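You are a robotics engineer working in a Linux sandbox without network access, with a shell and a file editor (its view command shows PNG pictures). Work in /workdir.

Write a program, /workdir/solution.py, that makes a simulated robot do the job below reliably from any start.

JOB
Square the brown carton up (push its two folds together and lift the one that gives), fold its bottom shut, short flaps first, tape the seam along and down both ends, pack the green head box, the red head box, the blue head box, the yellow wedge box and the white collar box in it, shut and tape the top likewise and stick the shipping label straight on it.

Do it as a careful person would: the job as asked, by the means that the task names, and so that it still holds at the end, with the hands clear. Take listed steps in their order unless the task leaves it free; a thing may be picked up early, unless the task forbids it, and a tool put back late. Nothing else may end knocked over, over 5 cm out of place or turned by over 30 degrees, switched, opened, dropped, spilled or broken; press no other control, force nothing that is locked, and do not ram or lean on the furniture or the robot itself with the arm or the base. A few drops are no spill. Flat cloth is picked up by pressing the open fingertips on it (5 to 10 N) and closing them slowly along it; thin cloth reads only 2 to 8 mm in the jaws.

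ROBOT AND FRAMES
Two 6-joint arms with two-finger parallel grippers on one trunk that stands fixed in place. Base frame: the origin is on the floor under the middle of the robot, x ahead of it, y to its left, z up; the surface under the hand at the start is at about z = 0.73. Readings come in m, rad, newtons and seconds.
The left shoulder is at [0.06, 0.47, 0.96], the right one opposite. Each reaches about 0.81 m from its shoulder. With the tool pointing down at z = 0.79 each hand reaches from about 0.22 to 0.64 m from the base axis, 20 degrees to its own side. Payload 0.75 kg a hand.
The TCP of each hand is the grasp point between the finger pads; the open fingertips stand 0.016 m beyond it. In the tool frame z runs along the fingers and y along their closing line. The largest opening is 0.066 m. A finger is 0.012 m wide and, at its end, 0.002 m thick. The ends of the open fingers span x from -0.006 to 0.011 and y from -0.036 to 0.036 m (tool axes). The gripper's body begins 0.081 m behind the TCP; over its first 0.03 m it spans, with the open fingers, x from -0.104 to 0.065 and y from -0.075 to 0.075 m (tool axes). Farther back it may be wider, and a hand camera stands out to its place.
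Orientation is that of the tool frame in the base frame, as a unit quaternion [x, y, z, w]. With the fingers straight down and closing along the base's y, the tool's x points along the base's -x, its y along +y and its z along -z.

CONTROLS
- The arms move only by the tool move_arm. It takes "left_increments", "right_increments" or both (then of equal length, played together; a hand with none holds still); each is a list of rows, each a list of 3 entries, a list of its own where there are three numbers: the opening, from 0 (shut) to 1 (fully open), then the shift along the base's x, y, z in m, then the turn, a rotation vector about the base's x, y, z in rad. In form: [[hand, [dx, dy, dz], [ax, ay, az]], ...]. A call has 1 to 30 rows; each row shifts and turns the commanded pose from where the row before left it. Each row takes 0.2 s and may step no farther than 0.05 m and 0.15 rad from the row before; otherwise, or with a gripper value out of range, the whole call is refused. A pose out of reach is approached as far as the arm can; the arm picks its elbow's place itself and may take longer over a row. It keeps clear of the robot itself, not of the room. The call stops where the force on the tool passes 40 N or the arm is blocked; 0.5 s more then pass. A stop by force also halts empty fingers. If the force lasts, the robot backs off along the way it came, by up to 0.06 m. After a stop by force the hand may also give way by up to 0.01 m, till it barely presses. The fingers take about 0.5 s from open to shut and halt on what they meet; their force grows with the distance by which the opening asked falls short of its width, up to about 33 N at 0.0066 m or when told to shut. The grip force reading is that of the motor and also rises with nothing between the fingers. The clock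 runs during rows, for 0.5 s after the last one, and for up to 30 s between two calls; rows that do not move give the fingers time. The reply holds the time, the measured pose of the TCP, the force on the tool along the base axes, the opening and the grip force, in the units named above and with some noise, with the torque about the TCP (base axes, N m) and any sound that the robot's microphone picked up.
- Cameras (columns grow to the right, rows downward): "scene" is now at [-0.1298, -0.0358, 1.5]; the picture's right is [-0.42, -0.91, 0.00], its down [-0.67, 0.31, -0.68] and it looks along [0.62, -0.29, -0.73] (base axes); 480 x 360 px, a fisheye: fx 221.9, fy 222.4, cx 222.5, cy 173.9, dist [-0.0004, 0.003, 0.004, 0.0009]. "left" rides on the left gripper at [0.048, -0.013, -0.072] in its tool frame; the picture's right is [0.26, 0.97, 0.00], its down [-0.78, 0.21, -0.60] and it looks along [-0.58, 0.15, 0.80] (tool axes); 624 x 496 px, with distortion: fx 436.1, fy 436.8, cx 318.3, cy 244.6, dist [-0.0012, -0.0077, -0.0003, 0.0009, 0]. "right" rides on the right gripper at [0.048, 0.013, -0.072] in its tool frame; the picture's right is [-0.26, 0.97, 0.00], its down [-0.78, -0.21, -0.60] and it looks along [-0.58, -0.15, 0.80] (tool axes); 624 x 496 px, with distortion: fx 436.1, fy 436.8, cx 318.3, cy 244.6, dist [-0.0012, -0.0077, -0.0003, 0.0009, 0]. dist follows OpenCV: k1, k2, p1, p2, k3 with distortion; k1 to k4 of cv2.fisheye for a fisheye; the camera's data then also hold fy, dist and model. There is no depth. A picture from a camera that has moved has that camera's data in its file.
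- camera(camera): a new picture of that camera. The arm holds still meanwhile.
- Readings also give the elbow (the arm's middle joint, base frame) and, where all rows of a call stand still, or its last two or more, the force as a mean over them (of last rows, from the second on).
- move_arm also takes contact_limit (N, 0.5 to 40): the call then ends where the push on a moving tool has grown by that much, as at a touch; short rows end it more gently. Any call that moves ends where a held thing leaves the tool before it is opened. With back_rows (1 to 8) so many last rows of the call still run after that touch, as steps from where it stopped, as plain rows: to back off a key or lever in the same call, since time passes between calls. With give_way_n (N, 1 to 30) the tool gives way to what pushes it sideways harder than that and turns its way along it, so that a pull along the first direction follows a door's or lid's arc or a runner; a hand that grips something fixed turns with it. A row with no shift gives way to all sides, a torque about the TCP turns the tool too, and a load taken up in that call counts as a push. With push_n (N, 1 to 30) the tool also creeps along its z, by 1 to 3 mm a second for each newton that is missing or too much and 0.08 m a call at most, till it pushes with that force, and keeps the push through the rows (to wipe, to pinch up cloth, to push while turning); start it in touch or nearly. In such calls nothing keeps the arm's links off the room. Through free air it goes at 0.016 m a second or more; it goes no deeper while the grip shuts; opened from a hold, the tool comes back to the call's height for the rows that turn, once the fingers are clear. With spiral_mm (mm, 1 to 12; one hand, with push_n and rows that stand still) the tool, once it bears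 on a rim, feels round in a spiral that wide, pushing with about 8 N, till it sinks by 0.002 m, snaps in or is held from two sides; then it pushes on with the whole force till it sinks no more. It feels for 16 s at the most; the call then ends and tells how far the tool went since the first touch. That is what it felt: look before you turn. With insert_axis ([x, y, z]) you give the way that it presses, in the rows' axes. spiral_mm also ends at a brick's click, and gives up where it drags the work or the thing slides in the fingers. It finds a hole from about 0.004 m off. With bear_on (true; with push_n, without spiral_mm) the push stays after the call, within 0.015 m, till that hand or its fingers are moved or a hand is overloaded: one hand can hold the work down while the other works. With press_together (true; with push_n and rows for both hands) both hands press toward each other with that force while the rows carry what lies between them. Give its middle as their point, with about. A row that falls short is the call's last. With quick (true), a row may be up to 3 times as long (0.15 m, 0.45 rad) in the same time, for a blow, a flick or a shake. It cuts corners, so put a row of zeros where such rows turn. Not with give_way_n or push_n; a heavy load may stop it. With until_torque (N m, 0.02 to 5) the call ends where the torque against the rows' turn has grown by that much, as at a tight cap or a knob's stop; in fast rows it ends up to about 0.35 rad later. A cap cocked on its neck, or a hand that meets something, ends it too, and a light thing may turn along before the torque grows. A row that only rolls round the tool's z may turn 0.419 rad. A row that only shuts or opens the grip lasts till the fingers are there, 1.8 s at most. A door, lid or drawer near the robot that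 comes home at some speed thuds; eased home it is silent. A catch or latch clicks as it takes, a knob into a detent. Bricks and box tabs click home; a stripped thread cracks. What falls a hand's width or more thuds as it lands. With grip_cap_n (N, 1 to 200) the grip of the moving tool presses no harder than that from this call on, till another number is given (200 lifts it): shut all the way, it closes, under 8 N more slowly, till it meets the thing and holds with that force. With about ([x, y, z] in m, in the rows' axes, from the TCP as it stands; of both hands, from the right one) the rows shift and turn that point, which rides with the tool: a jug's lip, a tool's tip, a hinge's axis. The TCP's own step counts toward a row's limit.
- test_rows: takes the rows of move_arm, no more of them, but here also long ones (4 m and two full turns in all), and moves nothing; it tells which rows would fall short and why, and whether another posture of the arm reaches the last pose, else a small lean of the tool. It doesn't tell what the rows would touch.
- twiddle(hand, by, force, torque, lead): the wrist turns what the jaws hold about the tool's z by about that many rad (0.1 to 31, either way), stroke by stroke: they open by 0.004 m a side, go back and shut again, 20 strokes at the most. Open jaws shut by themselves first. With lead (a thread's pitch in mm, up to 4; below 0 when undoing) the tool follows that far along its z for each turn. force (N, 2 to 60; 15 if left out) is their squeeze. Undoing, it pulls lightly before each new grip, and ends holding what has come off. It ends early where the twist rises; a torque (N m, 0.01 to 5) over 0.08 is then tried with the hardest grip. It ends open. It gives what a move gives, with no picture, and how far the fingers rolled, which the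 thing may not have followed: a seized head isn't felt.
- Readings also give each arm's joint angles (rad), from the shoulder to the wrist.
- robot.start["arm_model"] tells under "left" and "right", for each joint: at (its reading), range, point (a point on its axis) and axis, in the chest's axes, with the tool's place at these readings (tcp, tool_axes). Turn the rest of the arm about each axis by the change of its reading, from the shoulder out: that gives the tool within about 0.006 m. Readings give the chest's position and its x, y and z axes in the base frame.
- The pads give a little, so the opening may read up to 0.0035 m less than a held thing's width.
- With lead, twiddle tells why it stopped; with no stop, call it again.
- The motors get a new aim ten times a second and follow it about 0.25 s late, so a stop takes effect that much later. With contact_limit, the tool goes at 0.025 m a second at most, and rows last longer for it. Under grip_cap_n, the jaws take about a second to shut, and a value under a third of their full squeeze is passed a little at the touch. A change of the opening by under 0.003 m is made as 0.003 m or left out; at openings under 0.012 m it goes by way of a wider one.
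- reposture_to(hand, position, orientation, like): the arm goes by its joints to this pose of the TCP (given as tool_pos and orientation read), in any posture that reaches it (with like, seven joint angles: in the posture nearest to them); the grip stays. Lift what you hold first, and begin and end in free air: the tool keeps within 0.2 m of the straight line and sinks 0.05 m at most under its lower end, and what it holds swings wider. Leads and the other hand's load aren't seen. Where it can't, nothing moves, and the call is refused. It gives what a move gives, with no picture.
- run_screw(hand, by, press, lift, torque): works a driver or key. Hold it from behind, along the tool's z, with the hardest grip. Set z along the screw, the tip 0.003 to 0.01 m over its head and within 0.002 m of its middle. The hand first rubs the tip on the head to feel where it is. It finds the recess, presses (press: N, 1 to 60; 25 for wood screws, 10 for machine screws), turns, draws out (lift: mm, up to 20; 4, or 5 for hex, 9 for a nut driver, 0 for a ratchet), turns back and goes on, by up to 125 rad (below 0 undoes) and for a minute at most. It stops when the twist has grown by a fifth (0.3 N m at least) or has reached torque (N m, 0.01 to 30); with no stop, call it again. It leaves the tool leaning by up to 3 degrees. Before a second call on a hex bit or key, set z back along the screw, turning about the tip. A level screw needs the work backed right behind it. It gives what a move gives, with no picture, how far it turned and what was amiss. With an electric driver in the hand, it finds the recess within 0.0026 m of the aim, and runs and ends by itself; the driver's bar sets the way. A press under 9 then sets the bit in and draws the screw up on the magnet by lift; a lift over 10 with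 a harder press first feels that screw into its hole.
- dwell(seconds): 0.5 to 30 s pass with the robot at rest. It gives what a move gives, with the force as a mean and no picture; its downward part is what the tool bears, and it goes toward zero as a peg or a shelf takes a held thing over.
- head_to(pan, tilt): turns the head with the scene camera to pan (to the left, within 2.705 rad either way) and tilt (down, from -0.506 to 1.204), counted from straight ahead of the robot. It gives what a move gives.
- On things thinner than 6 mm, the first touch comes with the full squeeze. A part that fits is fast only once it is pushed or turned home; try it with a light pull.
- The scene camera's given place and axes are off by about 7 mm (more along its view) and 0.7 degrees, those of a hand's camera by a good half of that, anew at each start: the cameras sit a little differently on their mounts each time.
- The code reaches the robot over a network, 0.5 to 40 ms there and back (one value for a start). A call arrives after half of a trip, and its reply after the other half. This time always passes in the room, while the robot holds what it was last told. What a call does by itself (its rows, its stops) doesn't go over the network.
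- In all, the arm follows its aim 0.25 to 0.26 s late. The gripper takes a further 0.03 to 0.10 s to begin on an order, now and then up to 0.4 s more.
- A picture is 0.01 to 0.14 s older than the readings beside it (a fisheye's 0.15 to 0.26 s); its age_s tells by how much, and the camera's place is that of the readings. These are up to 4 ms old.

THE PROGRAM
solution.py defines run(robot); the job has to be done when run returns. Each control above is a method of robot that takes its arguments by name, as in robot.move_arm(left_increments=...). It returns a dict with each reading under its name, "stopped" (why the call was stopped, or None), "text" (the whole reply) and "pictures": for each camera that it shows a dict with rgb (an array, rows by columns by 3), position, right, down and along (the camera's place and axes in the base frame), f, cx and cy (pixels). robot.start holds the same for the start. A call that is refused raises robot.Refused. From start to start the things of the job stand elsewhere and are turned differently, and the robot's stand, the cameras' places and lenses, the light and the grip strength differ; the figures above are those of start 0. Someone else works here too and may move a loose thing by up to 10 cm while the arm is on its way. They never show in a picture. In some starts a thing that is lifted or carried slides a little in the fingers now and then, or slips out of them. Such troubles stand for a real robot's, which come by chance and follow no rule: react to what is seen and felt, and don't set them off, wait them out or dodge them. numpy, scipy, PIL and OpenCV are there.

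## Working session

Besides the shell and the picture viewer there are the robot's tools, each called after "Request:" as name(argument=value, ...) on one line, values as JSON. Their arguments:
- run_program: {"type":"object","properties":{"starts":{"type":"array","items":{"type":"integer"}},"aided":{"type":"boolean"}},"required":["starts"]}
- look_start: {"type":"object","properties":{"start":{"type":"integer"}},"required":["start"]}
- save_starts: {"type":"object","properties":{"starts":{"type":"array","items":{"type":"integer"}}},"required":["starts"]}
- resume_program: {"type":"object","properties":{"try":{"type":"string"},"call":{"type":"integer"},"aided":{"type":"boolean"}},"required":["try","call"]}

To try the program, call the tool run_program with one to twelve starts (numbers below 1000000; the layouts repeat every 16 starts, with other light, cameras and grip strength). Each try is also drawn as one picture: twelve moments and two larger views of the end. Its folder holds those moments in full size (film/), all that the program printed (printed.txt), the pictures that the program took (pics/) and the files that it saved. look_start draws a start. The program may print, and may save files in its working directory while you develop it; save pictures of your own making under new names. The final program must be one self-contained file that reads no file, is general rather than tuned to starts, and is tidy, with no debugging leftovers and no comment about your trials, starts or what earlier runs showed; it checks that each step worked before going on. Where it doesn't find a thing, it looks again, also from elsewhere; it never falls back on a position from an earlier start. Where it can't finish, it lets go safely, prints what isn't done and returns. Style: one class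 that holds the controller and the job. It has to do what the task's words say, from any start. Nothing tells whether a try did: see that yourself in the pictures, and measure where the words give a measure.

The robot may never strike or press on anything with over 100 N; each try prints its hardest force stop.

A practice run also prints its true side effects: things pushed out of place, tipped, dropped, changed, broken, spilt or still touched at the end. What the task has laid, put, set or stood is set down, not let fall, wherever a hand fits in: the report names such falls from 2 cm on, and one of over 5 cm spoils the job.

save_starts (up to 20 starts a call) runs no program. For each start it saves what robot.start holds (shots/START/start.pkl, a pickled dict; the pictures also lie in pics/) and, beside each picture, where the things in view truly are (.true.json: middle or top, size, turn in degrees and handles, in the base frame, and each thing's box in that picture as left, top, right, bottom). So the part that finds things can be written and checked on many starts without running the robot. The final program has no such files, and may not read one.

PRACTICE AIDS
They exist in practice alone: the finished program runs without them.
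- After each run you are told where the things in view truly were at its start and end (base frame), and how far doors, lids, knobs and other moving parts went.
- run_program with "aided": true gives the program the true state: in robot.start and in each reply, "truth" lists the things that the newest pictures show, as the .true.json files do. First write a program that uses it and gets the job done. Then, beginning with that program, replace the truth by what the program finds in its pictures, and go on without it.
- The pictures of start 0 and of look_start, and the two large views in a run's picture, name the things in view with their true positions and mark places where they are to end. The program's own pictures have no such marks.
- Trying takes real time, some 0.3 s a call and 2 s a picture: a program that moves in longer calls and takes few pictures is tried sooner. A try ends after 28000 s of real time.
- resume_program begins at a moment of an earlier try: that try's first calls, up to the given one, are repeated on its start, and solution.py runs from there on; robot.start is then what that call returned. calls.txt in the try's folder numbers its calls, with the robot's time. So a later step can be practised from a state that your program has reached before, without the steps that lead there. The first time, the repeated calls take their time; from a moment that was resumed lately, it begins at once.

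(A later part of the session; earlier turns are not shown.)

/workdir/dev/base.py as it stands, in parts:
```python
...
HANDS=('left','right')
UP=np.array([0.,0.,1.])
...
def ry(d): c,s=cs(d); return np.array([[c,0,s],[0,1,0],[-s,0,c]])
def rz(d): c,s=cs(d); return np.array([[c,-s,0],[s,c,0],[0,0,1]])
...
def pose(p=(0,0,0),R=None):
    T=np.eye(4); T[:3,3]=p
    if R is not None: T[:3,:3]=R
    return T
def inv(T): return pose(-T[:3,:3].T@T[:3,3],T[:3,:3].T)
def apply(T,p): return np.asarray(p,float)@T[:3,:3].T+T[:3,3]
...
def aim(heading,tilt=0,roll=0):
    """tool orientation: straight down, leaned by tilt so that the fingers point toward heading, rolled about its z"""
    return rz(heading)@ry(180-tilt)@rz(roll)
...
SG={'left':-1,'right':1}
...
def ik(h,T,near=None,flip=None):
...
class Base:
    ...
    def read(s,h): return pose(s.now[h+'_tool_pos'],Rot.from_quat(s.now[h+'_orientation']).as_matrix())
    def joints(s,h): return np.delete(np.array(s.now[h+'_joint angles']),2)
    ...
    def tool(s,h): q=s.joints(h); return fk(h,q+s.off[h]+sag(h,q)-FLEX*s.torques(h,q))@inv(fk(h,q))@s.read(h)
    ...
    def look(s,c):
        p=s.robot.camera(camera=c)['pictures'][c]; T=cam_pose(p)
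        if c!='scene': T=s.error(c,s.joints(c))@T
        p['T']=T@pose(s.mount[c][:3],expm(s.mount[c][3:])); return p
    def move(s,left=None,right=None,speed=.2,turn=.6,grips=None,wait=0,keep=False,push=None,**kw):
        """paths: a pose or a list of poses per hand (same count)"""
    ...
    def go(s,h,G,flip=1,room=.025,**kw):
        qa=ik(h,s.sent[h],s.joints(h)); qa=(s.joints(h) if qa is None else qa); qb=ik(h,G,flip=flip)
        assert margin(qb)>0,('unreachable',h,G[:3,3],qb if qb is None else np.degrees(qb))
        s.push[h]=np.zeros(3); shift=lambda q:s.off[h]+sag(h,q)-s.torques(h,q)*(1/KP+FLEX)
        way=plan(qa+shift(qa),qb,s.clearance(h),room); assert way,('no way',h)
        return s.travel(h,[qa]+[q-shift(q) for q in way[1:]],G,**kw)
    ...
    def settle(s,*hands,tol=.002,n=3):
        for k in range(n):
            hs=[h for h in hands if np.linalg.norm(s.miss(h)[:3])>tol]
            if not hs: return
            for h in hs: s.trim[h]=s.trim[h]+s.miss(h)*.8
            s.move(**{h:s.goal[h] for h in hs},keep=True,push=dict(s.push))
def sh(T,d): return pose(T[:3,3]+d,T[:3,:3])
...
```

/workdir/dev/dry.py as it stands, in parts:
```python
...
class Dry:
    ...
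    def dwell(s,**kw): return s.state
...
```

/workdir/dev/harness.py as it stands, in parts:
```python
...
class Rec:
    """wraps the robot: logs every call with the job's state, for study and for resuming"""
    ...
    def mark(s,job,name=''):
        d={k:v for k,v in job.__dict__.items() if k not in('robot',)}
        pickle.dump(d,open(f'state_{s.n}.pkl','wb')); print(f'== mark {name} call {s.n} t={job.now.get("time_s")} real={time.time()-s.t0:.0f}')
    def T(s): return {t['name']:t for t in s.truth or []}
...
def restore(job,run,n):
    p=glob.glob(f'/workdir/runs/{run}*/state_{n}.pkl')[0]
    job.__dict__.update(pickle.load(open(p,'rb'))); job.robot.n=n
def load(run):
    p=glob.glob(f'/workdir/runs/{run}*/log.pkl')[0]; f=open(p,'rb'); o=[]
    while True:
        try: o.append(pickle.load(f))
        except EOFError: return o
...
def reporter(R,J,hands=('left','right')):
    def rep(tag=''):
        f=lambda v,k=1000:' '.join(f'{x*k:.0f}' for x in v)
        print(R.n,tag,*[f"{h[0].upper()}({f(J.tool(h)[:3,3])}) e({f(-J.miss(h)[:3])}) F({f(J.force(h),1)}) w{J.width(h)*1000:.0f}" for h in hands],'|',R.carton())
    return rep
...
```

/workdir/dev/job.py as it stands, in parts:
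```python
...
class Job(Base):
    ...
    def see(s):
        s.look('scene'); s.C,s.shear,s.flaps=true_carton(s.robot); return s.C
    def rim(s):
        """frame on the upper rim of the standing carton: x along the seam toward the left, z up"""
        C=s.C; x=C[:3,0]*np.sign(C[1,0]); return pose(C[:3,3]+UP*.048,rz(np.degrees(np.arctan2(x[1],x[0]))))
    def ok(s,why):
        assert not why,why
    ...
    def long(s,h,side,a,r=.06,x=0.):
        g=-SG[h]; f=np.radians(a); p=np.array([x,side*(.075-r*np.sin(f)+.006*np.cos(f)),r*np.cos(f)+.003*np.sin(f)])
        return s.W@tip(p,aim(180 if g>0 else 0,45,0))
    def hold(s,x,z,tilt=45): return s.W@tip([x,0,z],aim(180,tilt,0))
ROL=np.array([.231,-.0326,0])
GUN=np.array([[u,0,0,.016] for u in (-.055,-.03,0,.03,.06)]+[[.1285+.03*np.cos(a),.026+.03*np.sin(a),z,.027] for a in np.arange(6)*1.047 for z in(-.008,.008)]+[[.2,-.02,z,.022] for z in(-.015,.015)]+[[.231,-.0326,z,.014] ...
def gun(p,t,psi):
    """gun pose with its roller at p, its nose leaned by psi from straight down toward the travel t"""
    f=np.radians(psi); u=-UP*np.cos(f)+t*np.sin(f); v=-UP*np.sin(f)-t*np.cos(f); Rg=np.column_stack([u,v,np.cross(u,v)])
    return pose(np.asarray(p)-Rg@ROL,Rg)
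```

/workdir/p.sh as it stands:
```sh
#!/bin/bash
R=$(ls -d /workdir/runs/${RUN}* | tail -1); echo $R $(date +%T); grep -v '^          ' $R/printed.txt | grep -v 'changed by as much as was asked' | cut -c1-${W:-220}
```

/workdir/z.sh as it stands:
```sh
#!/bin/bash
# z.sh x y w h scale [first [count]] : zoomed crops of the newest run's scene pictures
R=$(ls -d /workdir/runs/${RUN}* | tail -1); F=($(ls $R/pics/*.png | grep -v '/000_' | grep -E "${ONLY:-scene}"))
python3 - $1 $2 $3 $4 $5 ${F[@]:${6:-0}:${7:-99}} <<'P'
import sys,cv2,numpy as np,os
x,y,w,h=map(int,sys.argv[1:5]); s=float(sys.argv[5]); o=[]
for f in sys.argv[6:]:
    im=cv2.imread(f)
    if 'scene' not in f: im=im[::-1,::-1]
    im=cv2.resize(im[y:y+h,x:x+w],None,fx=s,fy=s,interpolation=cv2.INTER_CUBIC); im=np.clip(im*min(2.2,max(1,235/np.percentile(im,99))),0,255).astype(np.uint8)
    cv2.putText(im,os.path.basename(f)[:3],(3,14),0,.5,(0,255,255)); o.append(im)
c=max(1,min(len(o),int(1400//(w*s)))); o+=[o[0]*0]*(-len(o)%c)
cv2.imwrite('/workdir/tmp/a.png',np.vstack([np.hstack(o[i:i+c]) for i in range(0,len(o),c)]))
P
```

View /workdir/tmp/a.png

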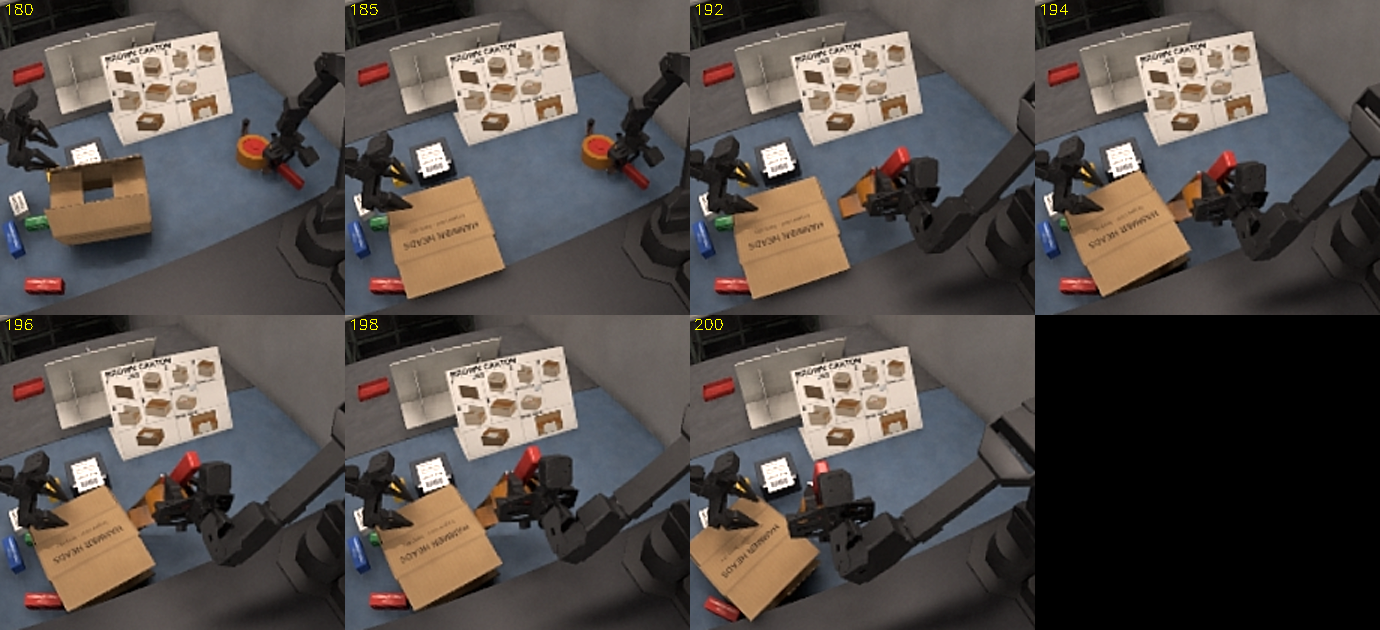

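```bash
cd /workdir; cat > dev/x.py <<'E'
from job import *
def run(robot):
    R=Rec(robot); J=Job(R); restore(J,'028',123); rep=Job.rep=staticmethod(reporter(R,J)); S={'left':-1,'right':1}
    def F(h,a,r): f=np.radians(a); return J.W[:3,:3]@[0,-S[h]*np.cos(f),-np.sin(f)]*(.05+.23*f)/r
    for a,r in ((15,.06),(35,.062),(55,.06),(72,.058),(90,.056)):
        J.ok(J.move(**{h:J.long(h,S[h],a,r) for h in HANDS},speed=.05,keep=True,push={h:F(h,a,r) for h in HANDS})); J.settle(*HANDS,tol=.005,n=2); J.look('scene'); rep(a)
    R.dwell(seconds=10)
    J.ok(J.move(**{h:[J.long(h,S[h],70,.058),J.long(h,S[h],50,.064),sh(J.long(h,S[h],40,.07),UP*.04)] for h in HANDS},speed=.06,keep=True)); J.see(); rep('free'); J.W=J.rim(); R.mark(J)
    J.ok(J.move(**{h:sh(J.goal[h],UP*.01-J.W[:3,0]*SG[h]*.06) for h in HANDS},grips={'left':1}))
    G=pose([.32,-.584,.759],rz(10)); J.grip['right']=.7; H=pose([.052,0,-.005],aim(0,50,0)); J.TG=inv(H)
    J.ok(J.go('right',G@H@pose([0,0,-.07]))); J.settle('right'); print('#',np.degrees(J.joints('right')).round())
    J.ok(J.move(right=G@H,speed=.08,keep=True)); J.settle('right',n=2)
    J.ok(J.move(grips={'right':0},wait=4,keep=True)); J.see(); rep('gun'); print(gunerr(R,J)); R.mark(J); J.W=J.rim()
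    J.ok(J.move(left=J.hold(.06,.07))); J.settle('left')
    J.ok(J.move(left=J.hold(.06,.002),speed=.04,keep=True,push={'left':-UP*13})); J.see(); rep('hold'); R.mark(J)
    J.load['right']=np.column_stack([apply(J.TG,GUN[:,:3]),GUN[:,3]]); J.weight['right']=np.r_[apply(J.TG,[.1,.01,0]),5]; J.point['right']=apply(J.TG,ROL)
    N=np.array([.24,0,-.029]); P=[G@pose(N+[-.06*a/60,0,.002+.0003*a],ry(a))@pose(-N)@H for a in range(0,61,10)]
    J.ok(J.move(right=P+[sh(P[-1],UP*.05)],speed=.15)); J.see(); rep('up'); print(gunerr(R,J)); R.mark(J)
    t=J.W[:3,0]; at=lambda x,z,psi:gun(apply(J.W,[x,0,z]),t,psi)@H
    for psi in (-50,-20,0,20,40):
        for x in (-.13,0,.13):
            G=at(x,-.02,psi); print('#',psi,x,G[:3,3].round(2),[None if q is None else np.degrees(q).round() for q in [ik('right',G,flip=f) for f in (1,)]]) if 'Dry' in str(robot) else 0
    J.ok(J.go('right',at(-.16,-.05,15))); J.settle('right'); J.see(); rep('near'); print(gunerr(R,J)); R.mark(J)
E
cat >> dev/harness.py <<'E'
def gunerr(R,J):
    t=R.T().get('red tape gun')
    if not t: return '  gun unseen'
    import base; Ti=base.inv(J.tool('right')@J.TG); H=base.apply(Ti,t['handles'][0]); C=base.apply(Ti,t['centre']); d=C-H
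    return f"  gun H({H[0]*1000:.0f} {H[1]*1000:.0f} {H[2]*1000:.0f}) droop {-np.degrees(np.arcsin(d[2]/.0934)):.0f} twist {np.degrees(np.arctan2(d[1],d[0]))-10.3:.0f}"
E
python3 dev/dry.py
```

```text
# [ -53.   19.  156.  115.   48. -170.]Traceback (most recent call last):
  File "/workdir/dev/dry.py", line 37, in <module>
    with contextlib.redirect_stdout(b): x.run(Dry(run,int(n)))
                                        ~~~~~^^^^^^^^^^^^^^^^^
  File "/workdir/dev/x.py", line 12, in run
    J.ok(J.move(right=G@H,speed=.08,keep=True)); J.settle('right',n=2)
         ~~~~~~^^^^^^^^^^^^^^^^^^^^^^^^^^^^^^^
  File "/workdir/dev/base.py", line 172, in move
    s.now=s.robot.move_arm(**rows,**kw)
          ~~~~~~~~~~~~~~~~^^^^^^^^^^^^^
  File "/workdir/dev/harness.py", line 10, in call
    r=fn(**kw); s.n+=1
  File "/workdir/dev/dry.py", line 23, in move_arm
    assert margin(q)>0,('DRY out of reach',h,i,T[:3,3],None if q is None else np.degrees(q).round())
           ^^^^^^^^^^^
AssertionError: ('DRY out of reach', 'right', 2, array([ 0.3512, -0.5864,  0.7715]), array([ -45.,   27.,  152.,  127.,   50., -175.]))
```

```bash
cd /workdir; cat > tmp/k.py <<'E'
import sys; sys.path.insert(0,'dev')
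from job import *
G=pose([.32,-.584,.759],rz(10))
path=[(-.125,-.05,10),(-.125,0,10),(-.1,.014,0),(-.05,.014,-20),(0,.014,-30),(.06,.014,-40),(.11,.014,-50),(.125,-.05,-50)]
for roll in (0,180):
    H=pose([.052,0,-.005],aim(0,30,roll))
    print('roll',roll,[np.degrees(ik('right',G@H,flip=f)).round() for f in (1,-1)])
    for head,c in ((90,(.33,-.2)),(120,(.33,-.12)),(150,(.34,-.1)),(180,(.36,-.1)),(180,(.36,0))):
      for z in (.902,.83):
        W=pose([*c,z],rz(head)); t=W[:3,0]
        for f in (1,):
            q=None; Q=[]
            for x,zz,psi in path:
                q=ik('right',gun(apply(W,[x,0,zz]),t,psi)@H,q,f)
                if q is None: break
                Q.append(q)
            Q=np.degrees(Q); print('  ',head,c,z,len(Q),' '.join(f'{a:.0f}..{b:.0f}' for a,b in zip(Q.min(0),Q.max(0))))
E
python3 tmp/k.py
```

```text
roll 0 [array([ -30.,   22.,  143.,  114.,   21., -151.]), array([-30.,  22., 143., -66., -21.,  29.])]
   90 (0.33, -0.2) 0.902 8 32..80 -47..65 20..152 -73..-45 26..106 -149..-96
   90 (0.33, -0.2) 0.83 8 32..80 -41..67 31..163 -111..-66 24..101 -134..-42
   120 (0.33, -0.12) 0.902 8 21..94 -20..44 60..134 -72..83 13..85 101..241
   120 (0.33, -0.12) 0.83 8 21..94 -15..50 64..141 105..287 8..81 -127..79
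   150 (0.34, -0.1) 0.902 8 18..102 -10..17 96..117 -88..72 13..60 97..246
   150 (0.34, -0.1) 0.83 8 18..102 -5..26 104..125 75..270 3..60 -111..92
   180 (0.36, -0.1) 0.902 8 22..95 -23..42 42..148 -127..68 3..79 68..269
   180 (0.36, -0.1) 0.83 8 22..95 -14..45 55..152 61..224 16..72 -85..102Traceback (most recent call last):
  File "/workdir/tmp/k.py", line 17, in <module>
    Q=np.degrees(Q); print('  ',head,c,z,len(Q),' '.join(f'{a:.0f}..{b:.0f}' for a,b in zip(Q.min(0),Q.max(0))))
                                                                                            ~~~~~^^^
    return umr_minimum(a, axis, None, out, keepdims, initial, where)
ValueError: zero-size array to reduction operation minimum which has no identity
```

```bash
cd /workdir; sed -i 's/aim(0,50,0)/aim(0,30,0)/; s/J.go(.right.,G@H@pose(\[0,0,-.07\]))/J.go("right",sh(G@H,UP*.07))/' dev/x.py; python3 dev/dry.py 2>&1 | tail -18
```

```text
# [-30.   6. 142.  70.  20. -99.]
DRY jump right [ -30.   22.  143.  116.   21. -148.] [ -28.   15.  140.   74.   15. -103.]
DRY jump right [ -28.   15.  140.   74.   15. -103.] [-25.  11. 136.  31.  20. -57.]
# -50 -0.13 [ 0.36 -0.04  1.02] [array([  76.,   44.,   56.,  -68.,  102., -129.])]
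# -50 0 [0.37 0.09 1.02] [None]
# -50 0.13 [0.39 0.22 1.02] [None]
# -20 -0.13 [ 0.35 -0.12  1.06] [array([ 73.,  14.,  92., -63.,  84., -98.])]
# -20 0 [0.36 0.01 1.06] [array([  76.,   43.,   43.,  -62.,   95., -114.])]
# -20 0.13 [0.38 0.13 1.06] [None]
# 0 -0.13 [ 0.34 -0.19  1.06] [array([ 70.,  -3., 113., -64.,  70., -78.])]
# 0 0 [ 0.36 -0.06  1.06] [array([ 74.,  20.,  82., -62.,  76., -84.])]
# 0 0.13 [0.37 0.07 1.06] [None]
# 20 -0.13 [ 0.33 -0.24  1.04] [array([ 65., -18., 134., -73.,  54., -54.])]
# 20 0 [ 0.35 -0.12  1.04] [array([ 72.,   5., 109., -70.,  60., -54.])]
# 20 0.13 [0.37 0.01 1.04] [array([ 75.,  28.,  74., -64.,  67., -65.])]
# 40 -0.13 [ 0.33 -0.29  1.  ] [array([ 57., -26., 153., -99.,  40., -14.])]
# 40 0 [ 0.34 -0.16  1.  ] [array([ 68.,  -2., 131., -92.,  49., -14.])]
# 40 0.13 [ 0.36 -0.03  1.  ] [array([ 73.,  19., 102., -83.,  53., -24.])]
```

```bash
cd /workdir; python3 - <<'E'
s=open('/workdir/dev/x.py').read()
s=s.replace("J.ok(J.move(right=P+[sh(P[-1],UP*.05)],speed=.15)); J.see()","J.ok(J.move(right=sh(G@H,UP*.03),speed=.15)); J.ok(J.go('right',sh(P[-1],UP*.06))); J.see()")
a=s.index('    for psi in'); b=s.index("    J.ok(J.go('right',at(")
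s=s[:a]+s[b:]
open('/workdir/dev/x.py','w').write(s)
E
python3 dev/dry.py 2>&1 | tail -18
```

```text
dry ok
# [-30.   6. 142.  70.  20. -99.]
```

Request:
resume_program(try="runs/028_start0", call=123, aided=true)

```text
start 0: the program ran to its end; ended at 301 s after 34 calls; force stops 2, the hardest at 41 N; side effects: order gun is still touched; order carton back bottom is still touched; picture: runs/030_start0/film.png
truly, at the start (base frame, m): brown carton middle [0.355, -0.14, 0.732], turned -90.0 degrees; green head box middle [0.464, 0.138, 0.745], turned -101.0 degrees; brown carton inside top [0.313, -0.14, 0.808], turned -90.0 degrees; red head box middle [0.269, 0.167, 0.746], turned -108.0 degrees; blue head box middle [0.437, 0.229, 0.747], turned -171.0 degrees; yellow wedge box middle [0.625, 0.069, 0.745], turned 177.0 degrees; white collar box middle [0.55, 0.196, 0.744], turned 10.0 degrees; shipping label middle [0.585, -0.045, 0.805], turned -90.0 degrees; brown carton left wall middle [0.355, -0.105, 0.738], turned to 2.0 degrees (shut 90.0, open 0.0); brown carton left bottom flap middle [0.273, -0.105, 0.738], turned to 0.0 degrees (shut 90.0, open 0.0); brown carton front bottom flap middle [0.269, -0.14, 0.732], turned to 0.0 degrees (shut 90.0, open 0.0); brown carton left top flap middle [0.437, -0.105, 0.738], turned to 0.0 degrees (shut 90.0, open 0.0); brown carton back bottom flap middle [0.269, -0.29, 0.741], turned to 0.0 degrees (shut 90.0, open 0.0); brown carton back wall middle [0.355, -0.29, 0.741], turned to 178.0 degrees (shut 90.0, open 0.0); brown carton front top flap middle [0.441, -0.14, 0.732], turned to 0.0 degrees (shut 90.0, open 0.0); brown carton back top flap middle [0.441, -0.29, 0.741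], turned to 0.0 degrees (shut 90.0, open 0.0)
truly, at the end (base frame, m): brown carton middle [0.223, -0.029, 0.854], turned -87.0 degrees; red head box middle [0.269, 0.167, 0.746], turned -108.0 degrees; blue head box middle [0.437, 0.229, 0.747], turned -171.0 degrees; yellow wedge box middle [0.625, 0.069, 0.745], turned 177.0 degrees; shipping label middle [0.585, -0.045, 0.805], turned -90.0 degrees; red tape gun middle [0.409, -0.551, 0.759], turned 10.0 degrees; brown carton left bottom flap middle [0.295, 0.044, 0.895], turned to 94.5 degrees (shut 90.0, open 0.0); brown carton front bottom flap middle [0.235, -0.029, 0.939], turned to 17.2 degrees (shut 90.0, open 0.0); brown carton back bottom flap middle [0.36, -0.03, 0.936], turned to 26.8 degrees (shut 90.0, open 0.0); brown carton back wall middle [0.377, -0.029, 0.854], turned to 92.6 degrees (shut 90.0, open 0.0); brown carton right bottom flap middle [0.305, -0.103, 0.896], turned to 93.2 degrees (shut 90.0, open 0.0); brown carton right wall middle [0.305, -0.141, 0.854], turned to 87.4 degrees (shut 90.0, open 0.0); brown carton front top flap middle [0.222, -0.03, 0.768], turned to -1.5 degrees (shut 90.0, open 0.0); label feeder middle [0.611, -0.045, 0.767], turned -90.0 degrees; carton leaflet middle [0.764, -0.385, 0.863], turned -90.0 degrees
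truly, parts that move: brown carton left wall turns from 90 (shut) to 0 (open) degrees: 2 at the start, 2 to 2 on the way, 2 at the end; brown carton left bottom flap turns from 90 (shut) to 0 (open) degrees: 0 at the start, 0 to 101.7 on the way, 94.5 at the end; brown carton front bottom flap turns from 90 (shut) to 0 (open) degrees: 0 at the start, 0 to 40 on the way, 17.2 at the end; brown carton left top flap turns from 90 (shut) to 0 (open) degrees: 0 at the start, 0 to 0 on the way, 0 at the end; brown carton back bottom flap turns from 90 (shut) to 0 (open) degrees: 0 at the start, -1.3 to 38.1 on the way, 26.8 at the end; brown carton back wall turns from 90 (shut) to 0 (open) degrees: 178 at the start, 92.6 to 178 on the way, 92.6 at the end; brown carton front top flap turns from 90 (shut) to 0 (open) degrees: 0 at the start, -5.1 to 0.3 on the way, -1.5 at the end; brown carton back top flap turns from 90 (shut) to 0 (open) degrees: 0 at the start, 0 to 0.8 on the way, 0.8 at the end
stopped: stopped (right hand): the force on the tool passed its limit at 40 N (the readings are from after the stop); the commanded pose is now the measured one
143 free L(409 -23 1027) e(17 -4 15) F(-0 0 -2) w0 R(331 -24 1027) e(11 5 15) F(1 -1 -2) w0 | C(295 -27 854) x(-5 100 -0) z(0 -0 -100) sh87.4 fb18 rb94 bb25
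== mark  call 143 t=284.2 real=39
# [ -30.    6.  143.   70.   20. -100.]
152 gun L(428 45 1053) e(40 4 31) F(3 -3 0) w66 R(371 -576 753) e(-0 -1 -1) F(-2 2 0) w22 | C(292 -27 854) x(-5 100 0) z(0 0 -100) sh87.4 fb18 rb94 bb25 lb95
  gun H(1 1 1) droop 0 twist 0
== mark  call 152 t=295.3 real=55
   [157] stopped: stopped in row 9 (left hand): the force on the tool passed its limit at 41 N (the readings are from after the stop); the commanded pose is now the measured one
FAILED AssertionError('stopped in row 9 (left hand): the force on the tool passed its limit at 41 N (the readings are from after the stop); the commanded pose is now the measured one') ['run:15', 'ok:19']
                                                                                                                                                                                                                                                                                                                                                                                                                                                                                                                                                                                                                                                                                                                                                                                                                                                                                                                                                                                                                                                                                                                                                                                                                                                                                                                                                                                                                                                                                                                                                            .
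```

```bash
cd /workdir; ./p.sh | head -8 | cut -c1-170;  ./z.sh 100 70 260 210 1.3 5
```

```text
/workdir/runs/030_start0 11:09:15
127 15 L(426 -20 978) e(4 3 2) F(7 1 1) w0 R(288 -25 973) e(-2 1 -2) F(-8 -4 -0) w0 | C(360 -22 854) x(3 100 0) z(0 0 -100) sh87.4 fb16 rb99 bb16 lb100
130 35 L(400 -21 971) e(-1 -1 2) F(10 -3 1) w0 R(307 -26 968) e(-3 2 -1) F(-9 -3 0) w0 | C(361 -23 854) x(2 100 0) z(-0 0 -100) sh87.4 fb31 rb98 bb38 lb99
134 55 L(376 -21 953) e(-10 -3 -0) F(0 -1 -0) w0 R(335 -35 951) e(10 -5 -3) F(1 0 2) w0 | C(406 -26 854) x(-8 100 -0) z(-0 -0 -100) sh87.4 fb21 rb94 bb25
136 72 L(379 -15 939) e(1 2 1) F(5 -3 4) w0 R(334 -34 936) e(0 -3 -1) F(-3 0 6) w0 | C(410 -26 854) x(-10 100 0) z(0 0 -100) sh87.4 fb22 ft-2 rb94 bb25
140 90 L(390 -11 930) e(14 6 11) F(3 7 20) w0 R(339 -32 931) e(3 -1 12) F(-8 -15 34) w0 | C(414 -25 854) x(-9 100 -0) z(0 -0 -100) sh87.4 fb26 ft-5 rb94 bb25
   [141] stopped: stopped (right hand): the force on the tool passed its limit at 40 N (the readings are from after the stop); the commanded pose is now the measured one
143 free L(409 -23 1027) e(17 -4 15) F(-0 0 -2) w0 R(331 -24 1027) e(11 5 15) F(1 -1 -2) w0 | C(295 -27 854) x(-5 100 -0) z(0 -0 -100) sh87.4 fb18 rb94 bb25
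```

View /workdir/tmp/a.png

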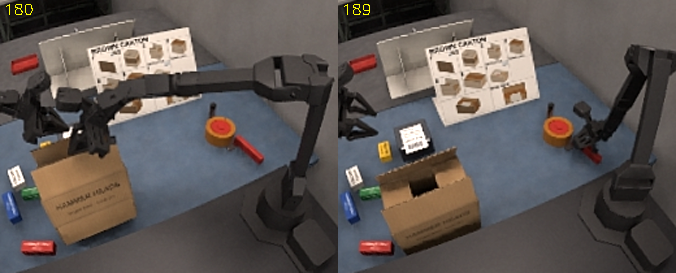

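```bash
cd /workdir; python3 - <<'E'
s=open('/workdir/dev/x.py').read()
s=s.replace("((15,.06),(35,.062),(55,.06),(72,.058),(90,.056))","((15,.048),(35,.047),(55,.047),(72,.048),(90,.05))").replace("J.look('scene'); rep(a)","J.see(); rep(a); assert 'Dry' in str(robot) or min(J.flaps['fb'],J.flaps['bb'])>a-25")
s=s.replace("J.long(h,S[h],70,.058),J.long(h,S[h],50,.064),sh(J.long(h,S[h],40,.07),UP*.04)","J.long(h,S[h],70,.05),J.long(h,S[h],45,.052),sh(J.long(h,S[h],30,.06),UP*.04)")
s=s.replace("J.see(); rep('free');","J.see(); rep('free'); assert 'Dry' in str(robot) or min(J.flaps['fb'],J.flaps['bb'])>40;")
open('/workdir/dev/x.py','w').write(s)
E
python3 dev/dry.py 2>&1 | tail -18
```

```text
dry ok
# [-30.   6. 142.  70.  20. -99.]
```

Request:
resume_program(try="runs/028_start0", call=123, aided=true)

```text
start 0: the program ran to its end; ended at 322 s after 41 calls; force stops 0; side effects: order carton back bottom is still touched; order carton front bottom is still touched; order gun is still touched; picture: runs/031_start0/film.png
truly, at the start (base frame, m): brown carton middle [0.355, -0.14, 0.732], turned -90.0 degrees; green head box middle [0.464, 0.138, 0.745], turned -101.0 degrees; brown carton inside top [0.313, -0.14, 0.808], turned -90.0 degrees; red head box middle [0.269, 0.167, 0.746], turned -108.0 degrees; blue head box middle [0.437, 0.229, 0.747], turned -171.0 degrees; yellow wedge box middle [0.625, 0.069, 0.745], turned 177.0 degrees; white collar box middle [0.55, 0.196, 0.744], turned 10.0 degrees; shipping label middle [0.585, -0.045, 0.805], turned -90.0 degrees; brown carton left wall middle [0.355, -0.105, 0.738], turned to 2.0 degrees (shut 90.0, open 0.0); brown carton left bottom flap middle [0.273, -0.105,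 0.738], turned to 0.0 degrees (shut 90.0, open 0.0); brown carton front bottom flap middle [0.269, -0.14, 0.732], turned to 0.0 degrees (shut 90.0, open 0.0); brown carton left top flap middle [0.437, -0.105, 0.738], turned to 0.0 degrees (shut 90.0, open 0.0); brown carton back bottom flap middle [0.269, -0.29, 0.741], turned to 0.0 degrees (shut 90.0, open 0.0); brown carton back wall middle [0.355, -0.29, 0.741], turned to 178.0 degrees (shut 90.0, open 0.0); brown carton front top flap middle [0.441, -0.14, 0.732], turned to 0.0 degrees (shut 90.0, open 0.0); brown carton back top flap middle [0.441, -0.29, 0.741], turned to 0.0 degrees (shut 90.0, open 0.0)
truly, at the end (base frame, m): brown carton middle [0.276, -0.014, 0.854], turned -96.0 degrees; brown carton inside top [0.353, -0.022, 0.896], turned -96.0 degrees; red head box middle [0.269, 0.167, 0.746], turned -108.0 degrees; blue head box middle [0.437, 0.229, 0.747], turned -171.0 degrees; yellow wedge box middle [0.625, 0.069, 0.745], turned 177.0 degrees; white collar box middle [0.55, 0.196, 0.744], turned 10.0 degrees; shipping label middle [0.585, -0.045, 0.805], turned -90.0 degrees; red tape gun middle [0.336, -0.267, 0.971], turned 55.0 degrees; brown carton left wall middle [0.364, 0.087, 0.854], turned to 87.5 degrees (shut 90.0, open 0.0); brown carton front bottom flap middle [0.314, -0.018, 0.902], turned to 90.4 degrees (shut 90.0, open 0.0); brown carton back bottom flap middle [0.39, -0.032, 0.902], turned to 90.4 degrees (shut 90.0, open 0.0); brown carton back wall middle [0.428, -0.036, 0.854], turned to 92.5 degrees (shut 90.0, open 0.0); brown carton right bottom flap middle [0.347, -0.098, 0.896], turned to 93.2 degrees (shut 90.0, open 0.0); brown carton left top flap middle [0.364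, 0.086, 0.771], turned to -0.0 degrees (shut 90.0, open 0.0); brown carton front top flap middle [0.277, -0.014, 0.768], turned to 0.5 degrees (shut 90.0, open 0.0); brown carton right wall middle [0.341, -0.136, 0.854], turned to 87.5 degrees (shut 90.0, open 0.0)
truly, parts that move: brown carton left wall turns from 90 (shut) to 0 (open) degrees: 2 at the start, 2 to 87.5 on the way, 87.5 at the end; brown carton left bottom flap turns from 90 (shut) to 0 (open) degrees: 0 at the start, 0 to 101.7 on the way, 94.5 at the end; brown carton front bottom flap turns from 90 (shut) to 0 (open) degrees: 0 at the start, 0 to 90.4 on the way, 90.4 at the end; brown carton left top flap turns from 90 (shut) to 0 (open) degrees: 0 at the start, 0 to 0 on the way, -0 at the end; brown carton back bottom flap turns from 90 (shut) to 0 (open) degrees: 0 at the start, -1.3 to 90.4 on the way, 90.4 at the end; brown carton back wall turns from 90 (shut) to 0 (open) degrees: 178 at the start, 92.5 to 178 on the way, 92.5 at the end; brown carton front top flap turns from 90 (shut) to 0 (open) degrees: 0 at the start, -0.4 to 2.1 on the way, 0.5 at the end; brown carton back top flap turns from 90 (shut) to 0 (open) degrees: 0 at the start, 0 to 0 on the way, 0 at the end
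12) F(0 -1 -3) w0 | C(352 -25 854) x(10 99 -0) z(0 -0 -100) sh87.4 fb53 rb93 bb53 lb94
== mark  call 145 t=294.0 real=49
# [-30.   6. 143.  70.  21. -98.]
154 gun L(418 33 1013) e(5 -7 -7) F(4 -3 -0) w66 R(371 -577 755) e(-0 -2 1) F(-2 0 4) w22 | C(352 -25 854) x(10 99 -0) z(0 -0 -100) sh87.4 fb53 rb93 bb53 lb94
  gun H(1 1 -1) droop 0 twist 1
== mark  call 154 t=304.9 real=64
158 hold L(355 50 921) e(-4 5 3) F(2 3 15) w65 R(371 -576 755) e(-0 -1 1) F(-1 2 0) w22 | C(352 -25 854) x(9 100 0) z(0 0 -100) sh87.4 fb90 rb93 bb90
== mark  call 158 t=308.9 real=72
161 up L(355 50 921) e(-4 6 3) F(0 2 15) w65 R(425 -567 984) e(-0 -1 -0) F(-6 1 -5) w22 | C(352 -25 854) x(10 100 0) z(0 0 -100) sh87.5 fb90 rb93 bb90
  gun H(2 1 8) droop 8 twist 1
== mark  call 161 t=316.1 real=91
164 near L(355 50 921) e(-4 6 3) F(-1 2 14) w65 R(334 -261 1017) e(1 1 0) F(1 3 -3) w22 | C(352 -25 854) x(10 100 0) z(0 0 -100) sh87.5 fb90 rb93 bb90
  gun H(2 -1 5) droop 8 twist 1
== mark  call 164 t=322.2 real=106
                                                                                                                                                                                                                                                                                                                                                                                                                                                                                                                                                                                                                                                                                                                                                                                                                                                                                                                                                                                                                                                                                                                                                                                                                                                                                                                                                                                                                                                          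                                                                                                  .
```

```bash
cd /workdir; ./p.sh | head -8 | cut -c1-170;  ./z.sh 100 70 260 210 1.3 3
```

```text
/workdir/runs/031_start0 11:12:48
127 15 L(427 -20 971) e(2 3 7) F(6 1 6) w0 R(283 -24 964) e(-3 1 0) F(-6 -2 5) w0 | C(353 -23 854) x(11 99 0) z(0 0 -100) sh87.4 fb24 rb98 bb16 lb99
131 35 L(407 -21 957) e(-3 -0 0) F(8 -3 4) w0 R(298 -26 954) e(-4 1 -3) F(-10 -4 4) w0 | C(354 -24 854) x(9 100 -0) z(0 -0 -100) sh87.4 fb39 rb98 bb35 lb98
135 55 L(392 -19 943) e(-5 0 -2) F(1 1 2) w0 R(324 -34 941) e(9 -5 -4) F(-3 -1 4) w0 | C(354 -24 854) x(9 100 -0) z(0 -0 -100) sh87.4 fb70 rb98 bb61 lb98
138 72 L(391 -16 935) e(3 3 1) F(5 -4 6) w0 R(323 -30 932) e(-1 -0 -3) F(-3 2 5) w0 | C(351 -24 854) x(10 100 -0) z(-0 -0 -100) sh87.4 fb81 ft2 rb93 bb69 lb95
142 90 L(388 -13 920) e(6 4 1) F(4 1 8) w0 R(327 -29 923) e(-3 1 4) F(-2 -6 16) w0 | C(354 -23 854) x(10 100 0) z(0 0 -100) sh87.4 fb90 rb93 bb90
145 free L(394 -33 1010) e(-13 -12 -0) F(-3 3 -1) w0 R(308 -26 998) e(3 1 -12) F(0 -1 -3) w0 | C(352 -25 854) x(10 99 -0) z(0 -0 -100) sh87.4 fb53 rb93 bb53 lb94
== mark  call 145 t=294.0 real=49
```

View /workdir/tmp/a.png

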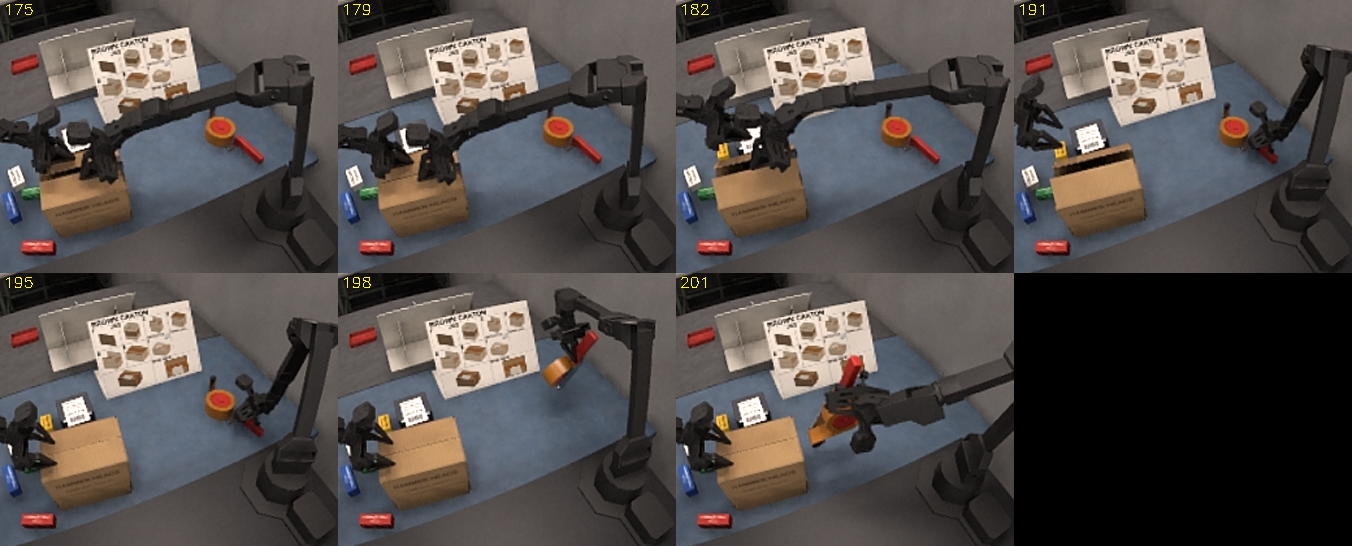

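```bash
cd /workdir; cat > dev/x.py <<'E'
from job import *
def run(robot):
    R=Rec(robot); J=Job(R); restore(J,'031',164); rep=Job.rep=staticmethod(reporter(R,J,('right',)))
    H=pose([.052,0,-.005],aim(0,38,0)); J.TG=inv(H); J.point['right']=apply(J.TG,ROL); J.W=J.rim()
    t=J.W[:3,0]; at=lambda x,z,psi:gun(apply(J.W,[x,0,z]),t,psi)@H
    def see(tag): J.see(); rep(tag); print(gunerr(R,J),'roller',(apply(inv(J.W)@J.tool('right'),J.point['right'])*1000).round(),J.now['right_torque'],[t['name'] for t in R.truth if 'tape' in t['name']][1:])
    J.ok(J.move(right=at(-.145,-.05,25),keep=True)); J.settle('right'); R.mark(J)
    J.ok(J.move(right=at(-.125,-.05,25),speed=.04,keep=True,push={'right':t*5},wait=2)); see('wall')
    J.ok(J.move(right=at(-.125,-.005,25),speed=.04,keep=True,push={'right':t*5})); see('up')
    A=(20,45,70,90)
    J.ok(J.move(right=[at(-.11-.014*np.cos(np.radians(a)),.002+.0115*np.sin(np.radians(a)),25-a/4) for a in A],speed=.03,keep=True,push={'right':[t*5*np.cos(np.radians(a))-UP*6*np.sin(np.radians(a)) for a in A]})); see('corner')
    J.ok(J.move(right=at(-.04,.0135,0),speed=.04,keep=True,push={'right':-UP*8})); see('top'); R.mark(J)
E
python3 dev/dry.py 2>&1 | tail -18
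```

```text
dry ok
```

Request:
resume_program(try="runs/031_start0", call=164, aided=true)

```text
start 0: the program ran to its end; ended at 334 s after 10 calls; force stops 0; side effects: order carton back bottom is still touched; order carton front bottom is still touched; order gun is still touched; picture: runs/032_start0/film.png
truly, at the start (base frame, m): brown carton middle [0.355, -0.14, 0.732], turned -90.0 degrees; green head box middle [0.464, 0.138, 0.745], turned -101.0 degrees; brown carton inside top [0.313, -0.14, 0.808], turned -90.0 degrees; red head box middle [0.269, 0.167, 0.746], turned -108.0 degrees; blue head box middle [0.437, 0.229, 0.747], turned -171.0 degrees; yellow wedge box middle [0.625, 0.069, 0.745], turned 177.0 degrees; white collar box middle [0.55, 0.196, 0.744], turned 10.0 degrees; shipping label middle [0.585, -0.045, 0.805], turned -90.0 degrees; brown carton left wall middle [0.355, -0.105, 0.738], turned to 2.0 degrees (shut 90.0, open 0.0); brown carton left bottom flap middle [0.273, -0.105, 0.738], turned to 0.0 degrees (shut 90.0, open 0.0); brown carton front bottom flap middle [0.269, -0.14, 0.732], turned to 0.0 degrees (shut 90.0, open 0.0); brown carton left top flap middle [0.437, -0.105, 0.738], turned to 0.0 degrees (shut 90.0, open 0.0); brown carton back bottom flap middle [0.269, -0.29, 0.741], turned to 0.0 degrees (shut 90.0, open 0.0); brown carton back wall middle [0.355, -0.29, 0.741], turned to 178.0 degrees (shut 90.0, open 0.0); brown carton front top flap middle [0.441, -0.14, 0.732], turned to 0.0 degrees (shut 90.0, open 0.0); brown carton back top flap middle [0.441, -0.29, 0.741], turned to 0.0 degrees (shut 90.0, open 0.0)
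truly, at the end (base frame, m): brown carton middle [0.284, -0.015, 0.854], turned -92.0 degrees; brown carton inside top [0.36, -0.017, 0.896], turned -92.0 degrees; red head box middle [0.269, 0.167, 0.746], turned -108.0 degrees; blue head box middle [0.437, 0.229, 0.747], turned -171.0 degrees; yellow wedge box middle [0.625, 0.069, 0.745], turned 177.0 degrees; white collar box middle [0.55, 0.196, 0.744], turned 10.0 degrees; shipping label middle [0.585, -0.045, 0.805], turned -90.0 degrees; brown carton left bottom flap middle [0.361, 0.053, 0.895], turned to 94.5 degrees (shut 90.0, open 0.0); red tape gun middle [0.385, -0.153, 1.04], turned -60.0 degrees; brown carton front bottom flap middle [0.322, -0.016, 0.902], turned to 90.4 degrees (shut 90.0, open 0.0); brown carton back bottom flap middle [0.399, -0.025, 0.902], turned to 90.4 degrees (shut 90.0, open 0.0); brown carton back wall middle [0.437, -0.027, 0.854], turned to 92.6 degrees (shut 90.0, open 0.0); brown carton right bottom flap middle [0.359, -0.094, 0.896], turned to 93.2 degrees (shut 90.0, open 0.0); brown carton left top flap middle [0.364, 0.091, 0.771], turned to -0.0 degrees (shut 90.0, open 0.0); brown carton front top flap middle [0.284, -0.015, 0.768], turned to -0.1 degrees (shut 90.0, open 0.0); brown carton right wall middle [0.356, -0.132, 0.854], turned to 87.4 degrees (shut 90.0, open 0.0)
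truly, parts that move: brown carton left wall turns from 90 (shut) to 0 (open) degrees: 2 at the start, 2 to 2 on the way, 2 at the end; brown carton left bottom flap turns from 90 (shut) to 0 (open) degrees: 0 at the start, 0 to 101.7 on the way, 94.5 at the end; brown carton front bottom flap turns from 90 (shut) to 0 (open) degrees: 0 at the start, 0 to 90.4 on the way, 90.4 at the end; brown carton left top flap turns from 90 (shut) to 0 (open) degrees: 0 at the start, 0 to 0 on the way, -0 at the end; brown carton back bottom flap turns from 90 (shut) to 0 (open) degrees: 0 at the start, -1.3 to 90.4 on the way, 90.4 at the end; brown carton back wall turns from 90 (shut) to 0 (open) degrees: 178 at the start, 92.5 to 178 on the way, 92.6 at the end; brown carton front top flap turns from 90 (shut) to 0 (open) degrees: 0 at the start, -0.4 to 2.1 on the way, -0.1 at the end; brown carton back top flap turns from 90 (shut) to 0 (open) degrees: 0 at the start, 0 to 0 on the way, 0 at the end
== mark  call 166 t=324.3 real=4
168 wall R(331 -259 999) e(-4 -4 -1) F(-1 -6 -5) w22 | C(352 -25 854) x(10 100 0) z(0 0 -100) sh87.5 fb90 rb93 bb90
  gun H(-3 -3 -13) droop 17 twist 1 roller [-127.    5.  -49.] [-0.38, 0.32, -0.09] []
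170 up R(332 -256 1038) e(-2 -1 -7) F(-0 -3 -8) w22 | C(352 -25 854) x(10 100 0) z(0 0 -100) sh87.5 fb90 rb93 bb90
  gun H(-2 -5 -13) droop 18 twist 2 roller [-126.    4.  -12.] [-0.44, 0.22, -0.13] []
172 corner R(340 -184 1079) e(-2 -9 -14) F(-2 -4 -5) w22 | C(352 -25 854) x(10 100 0) z(0 0 -100) sh87.5 fb90 rb93 bb90
  gun H(-3 -3 -14) droop 16 twist 2 roller [-123.    7.   -2.] [0.01, 0.09, -0.05] []
174 top R(359 -121 1070) e(9 -23 -25) F(-2 -13 -8) w26 | C(360 -21 854) x(4 100 -0) z(0 -0 -100) sh87.4 fb90 rb93 bb90
  gun H(-1 -12 -14) droop 14 twist 14 roller [-75.  -5. -13.] [-1.06, 0.18, -0.34] []
== mark  call 174 t=333.9 real=26
                                                                                                                                                                                                                                                                                                                                                                                                                                                                                                                                                                                                                                                                                                                                                                                                                                                                                                                                                                                                                                                                                                                                                                                                                                                                                                                                                                                                                                                                                                                                                            .
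```

```bash
cd /workdir; ./z.sh 110 130 150 140 2.3 1
```

```text
(no output)
```

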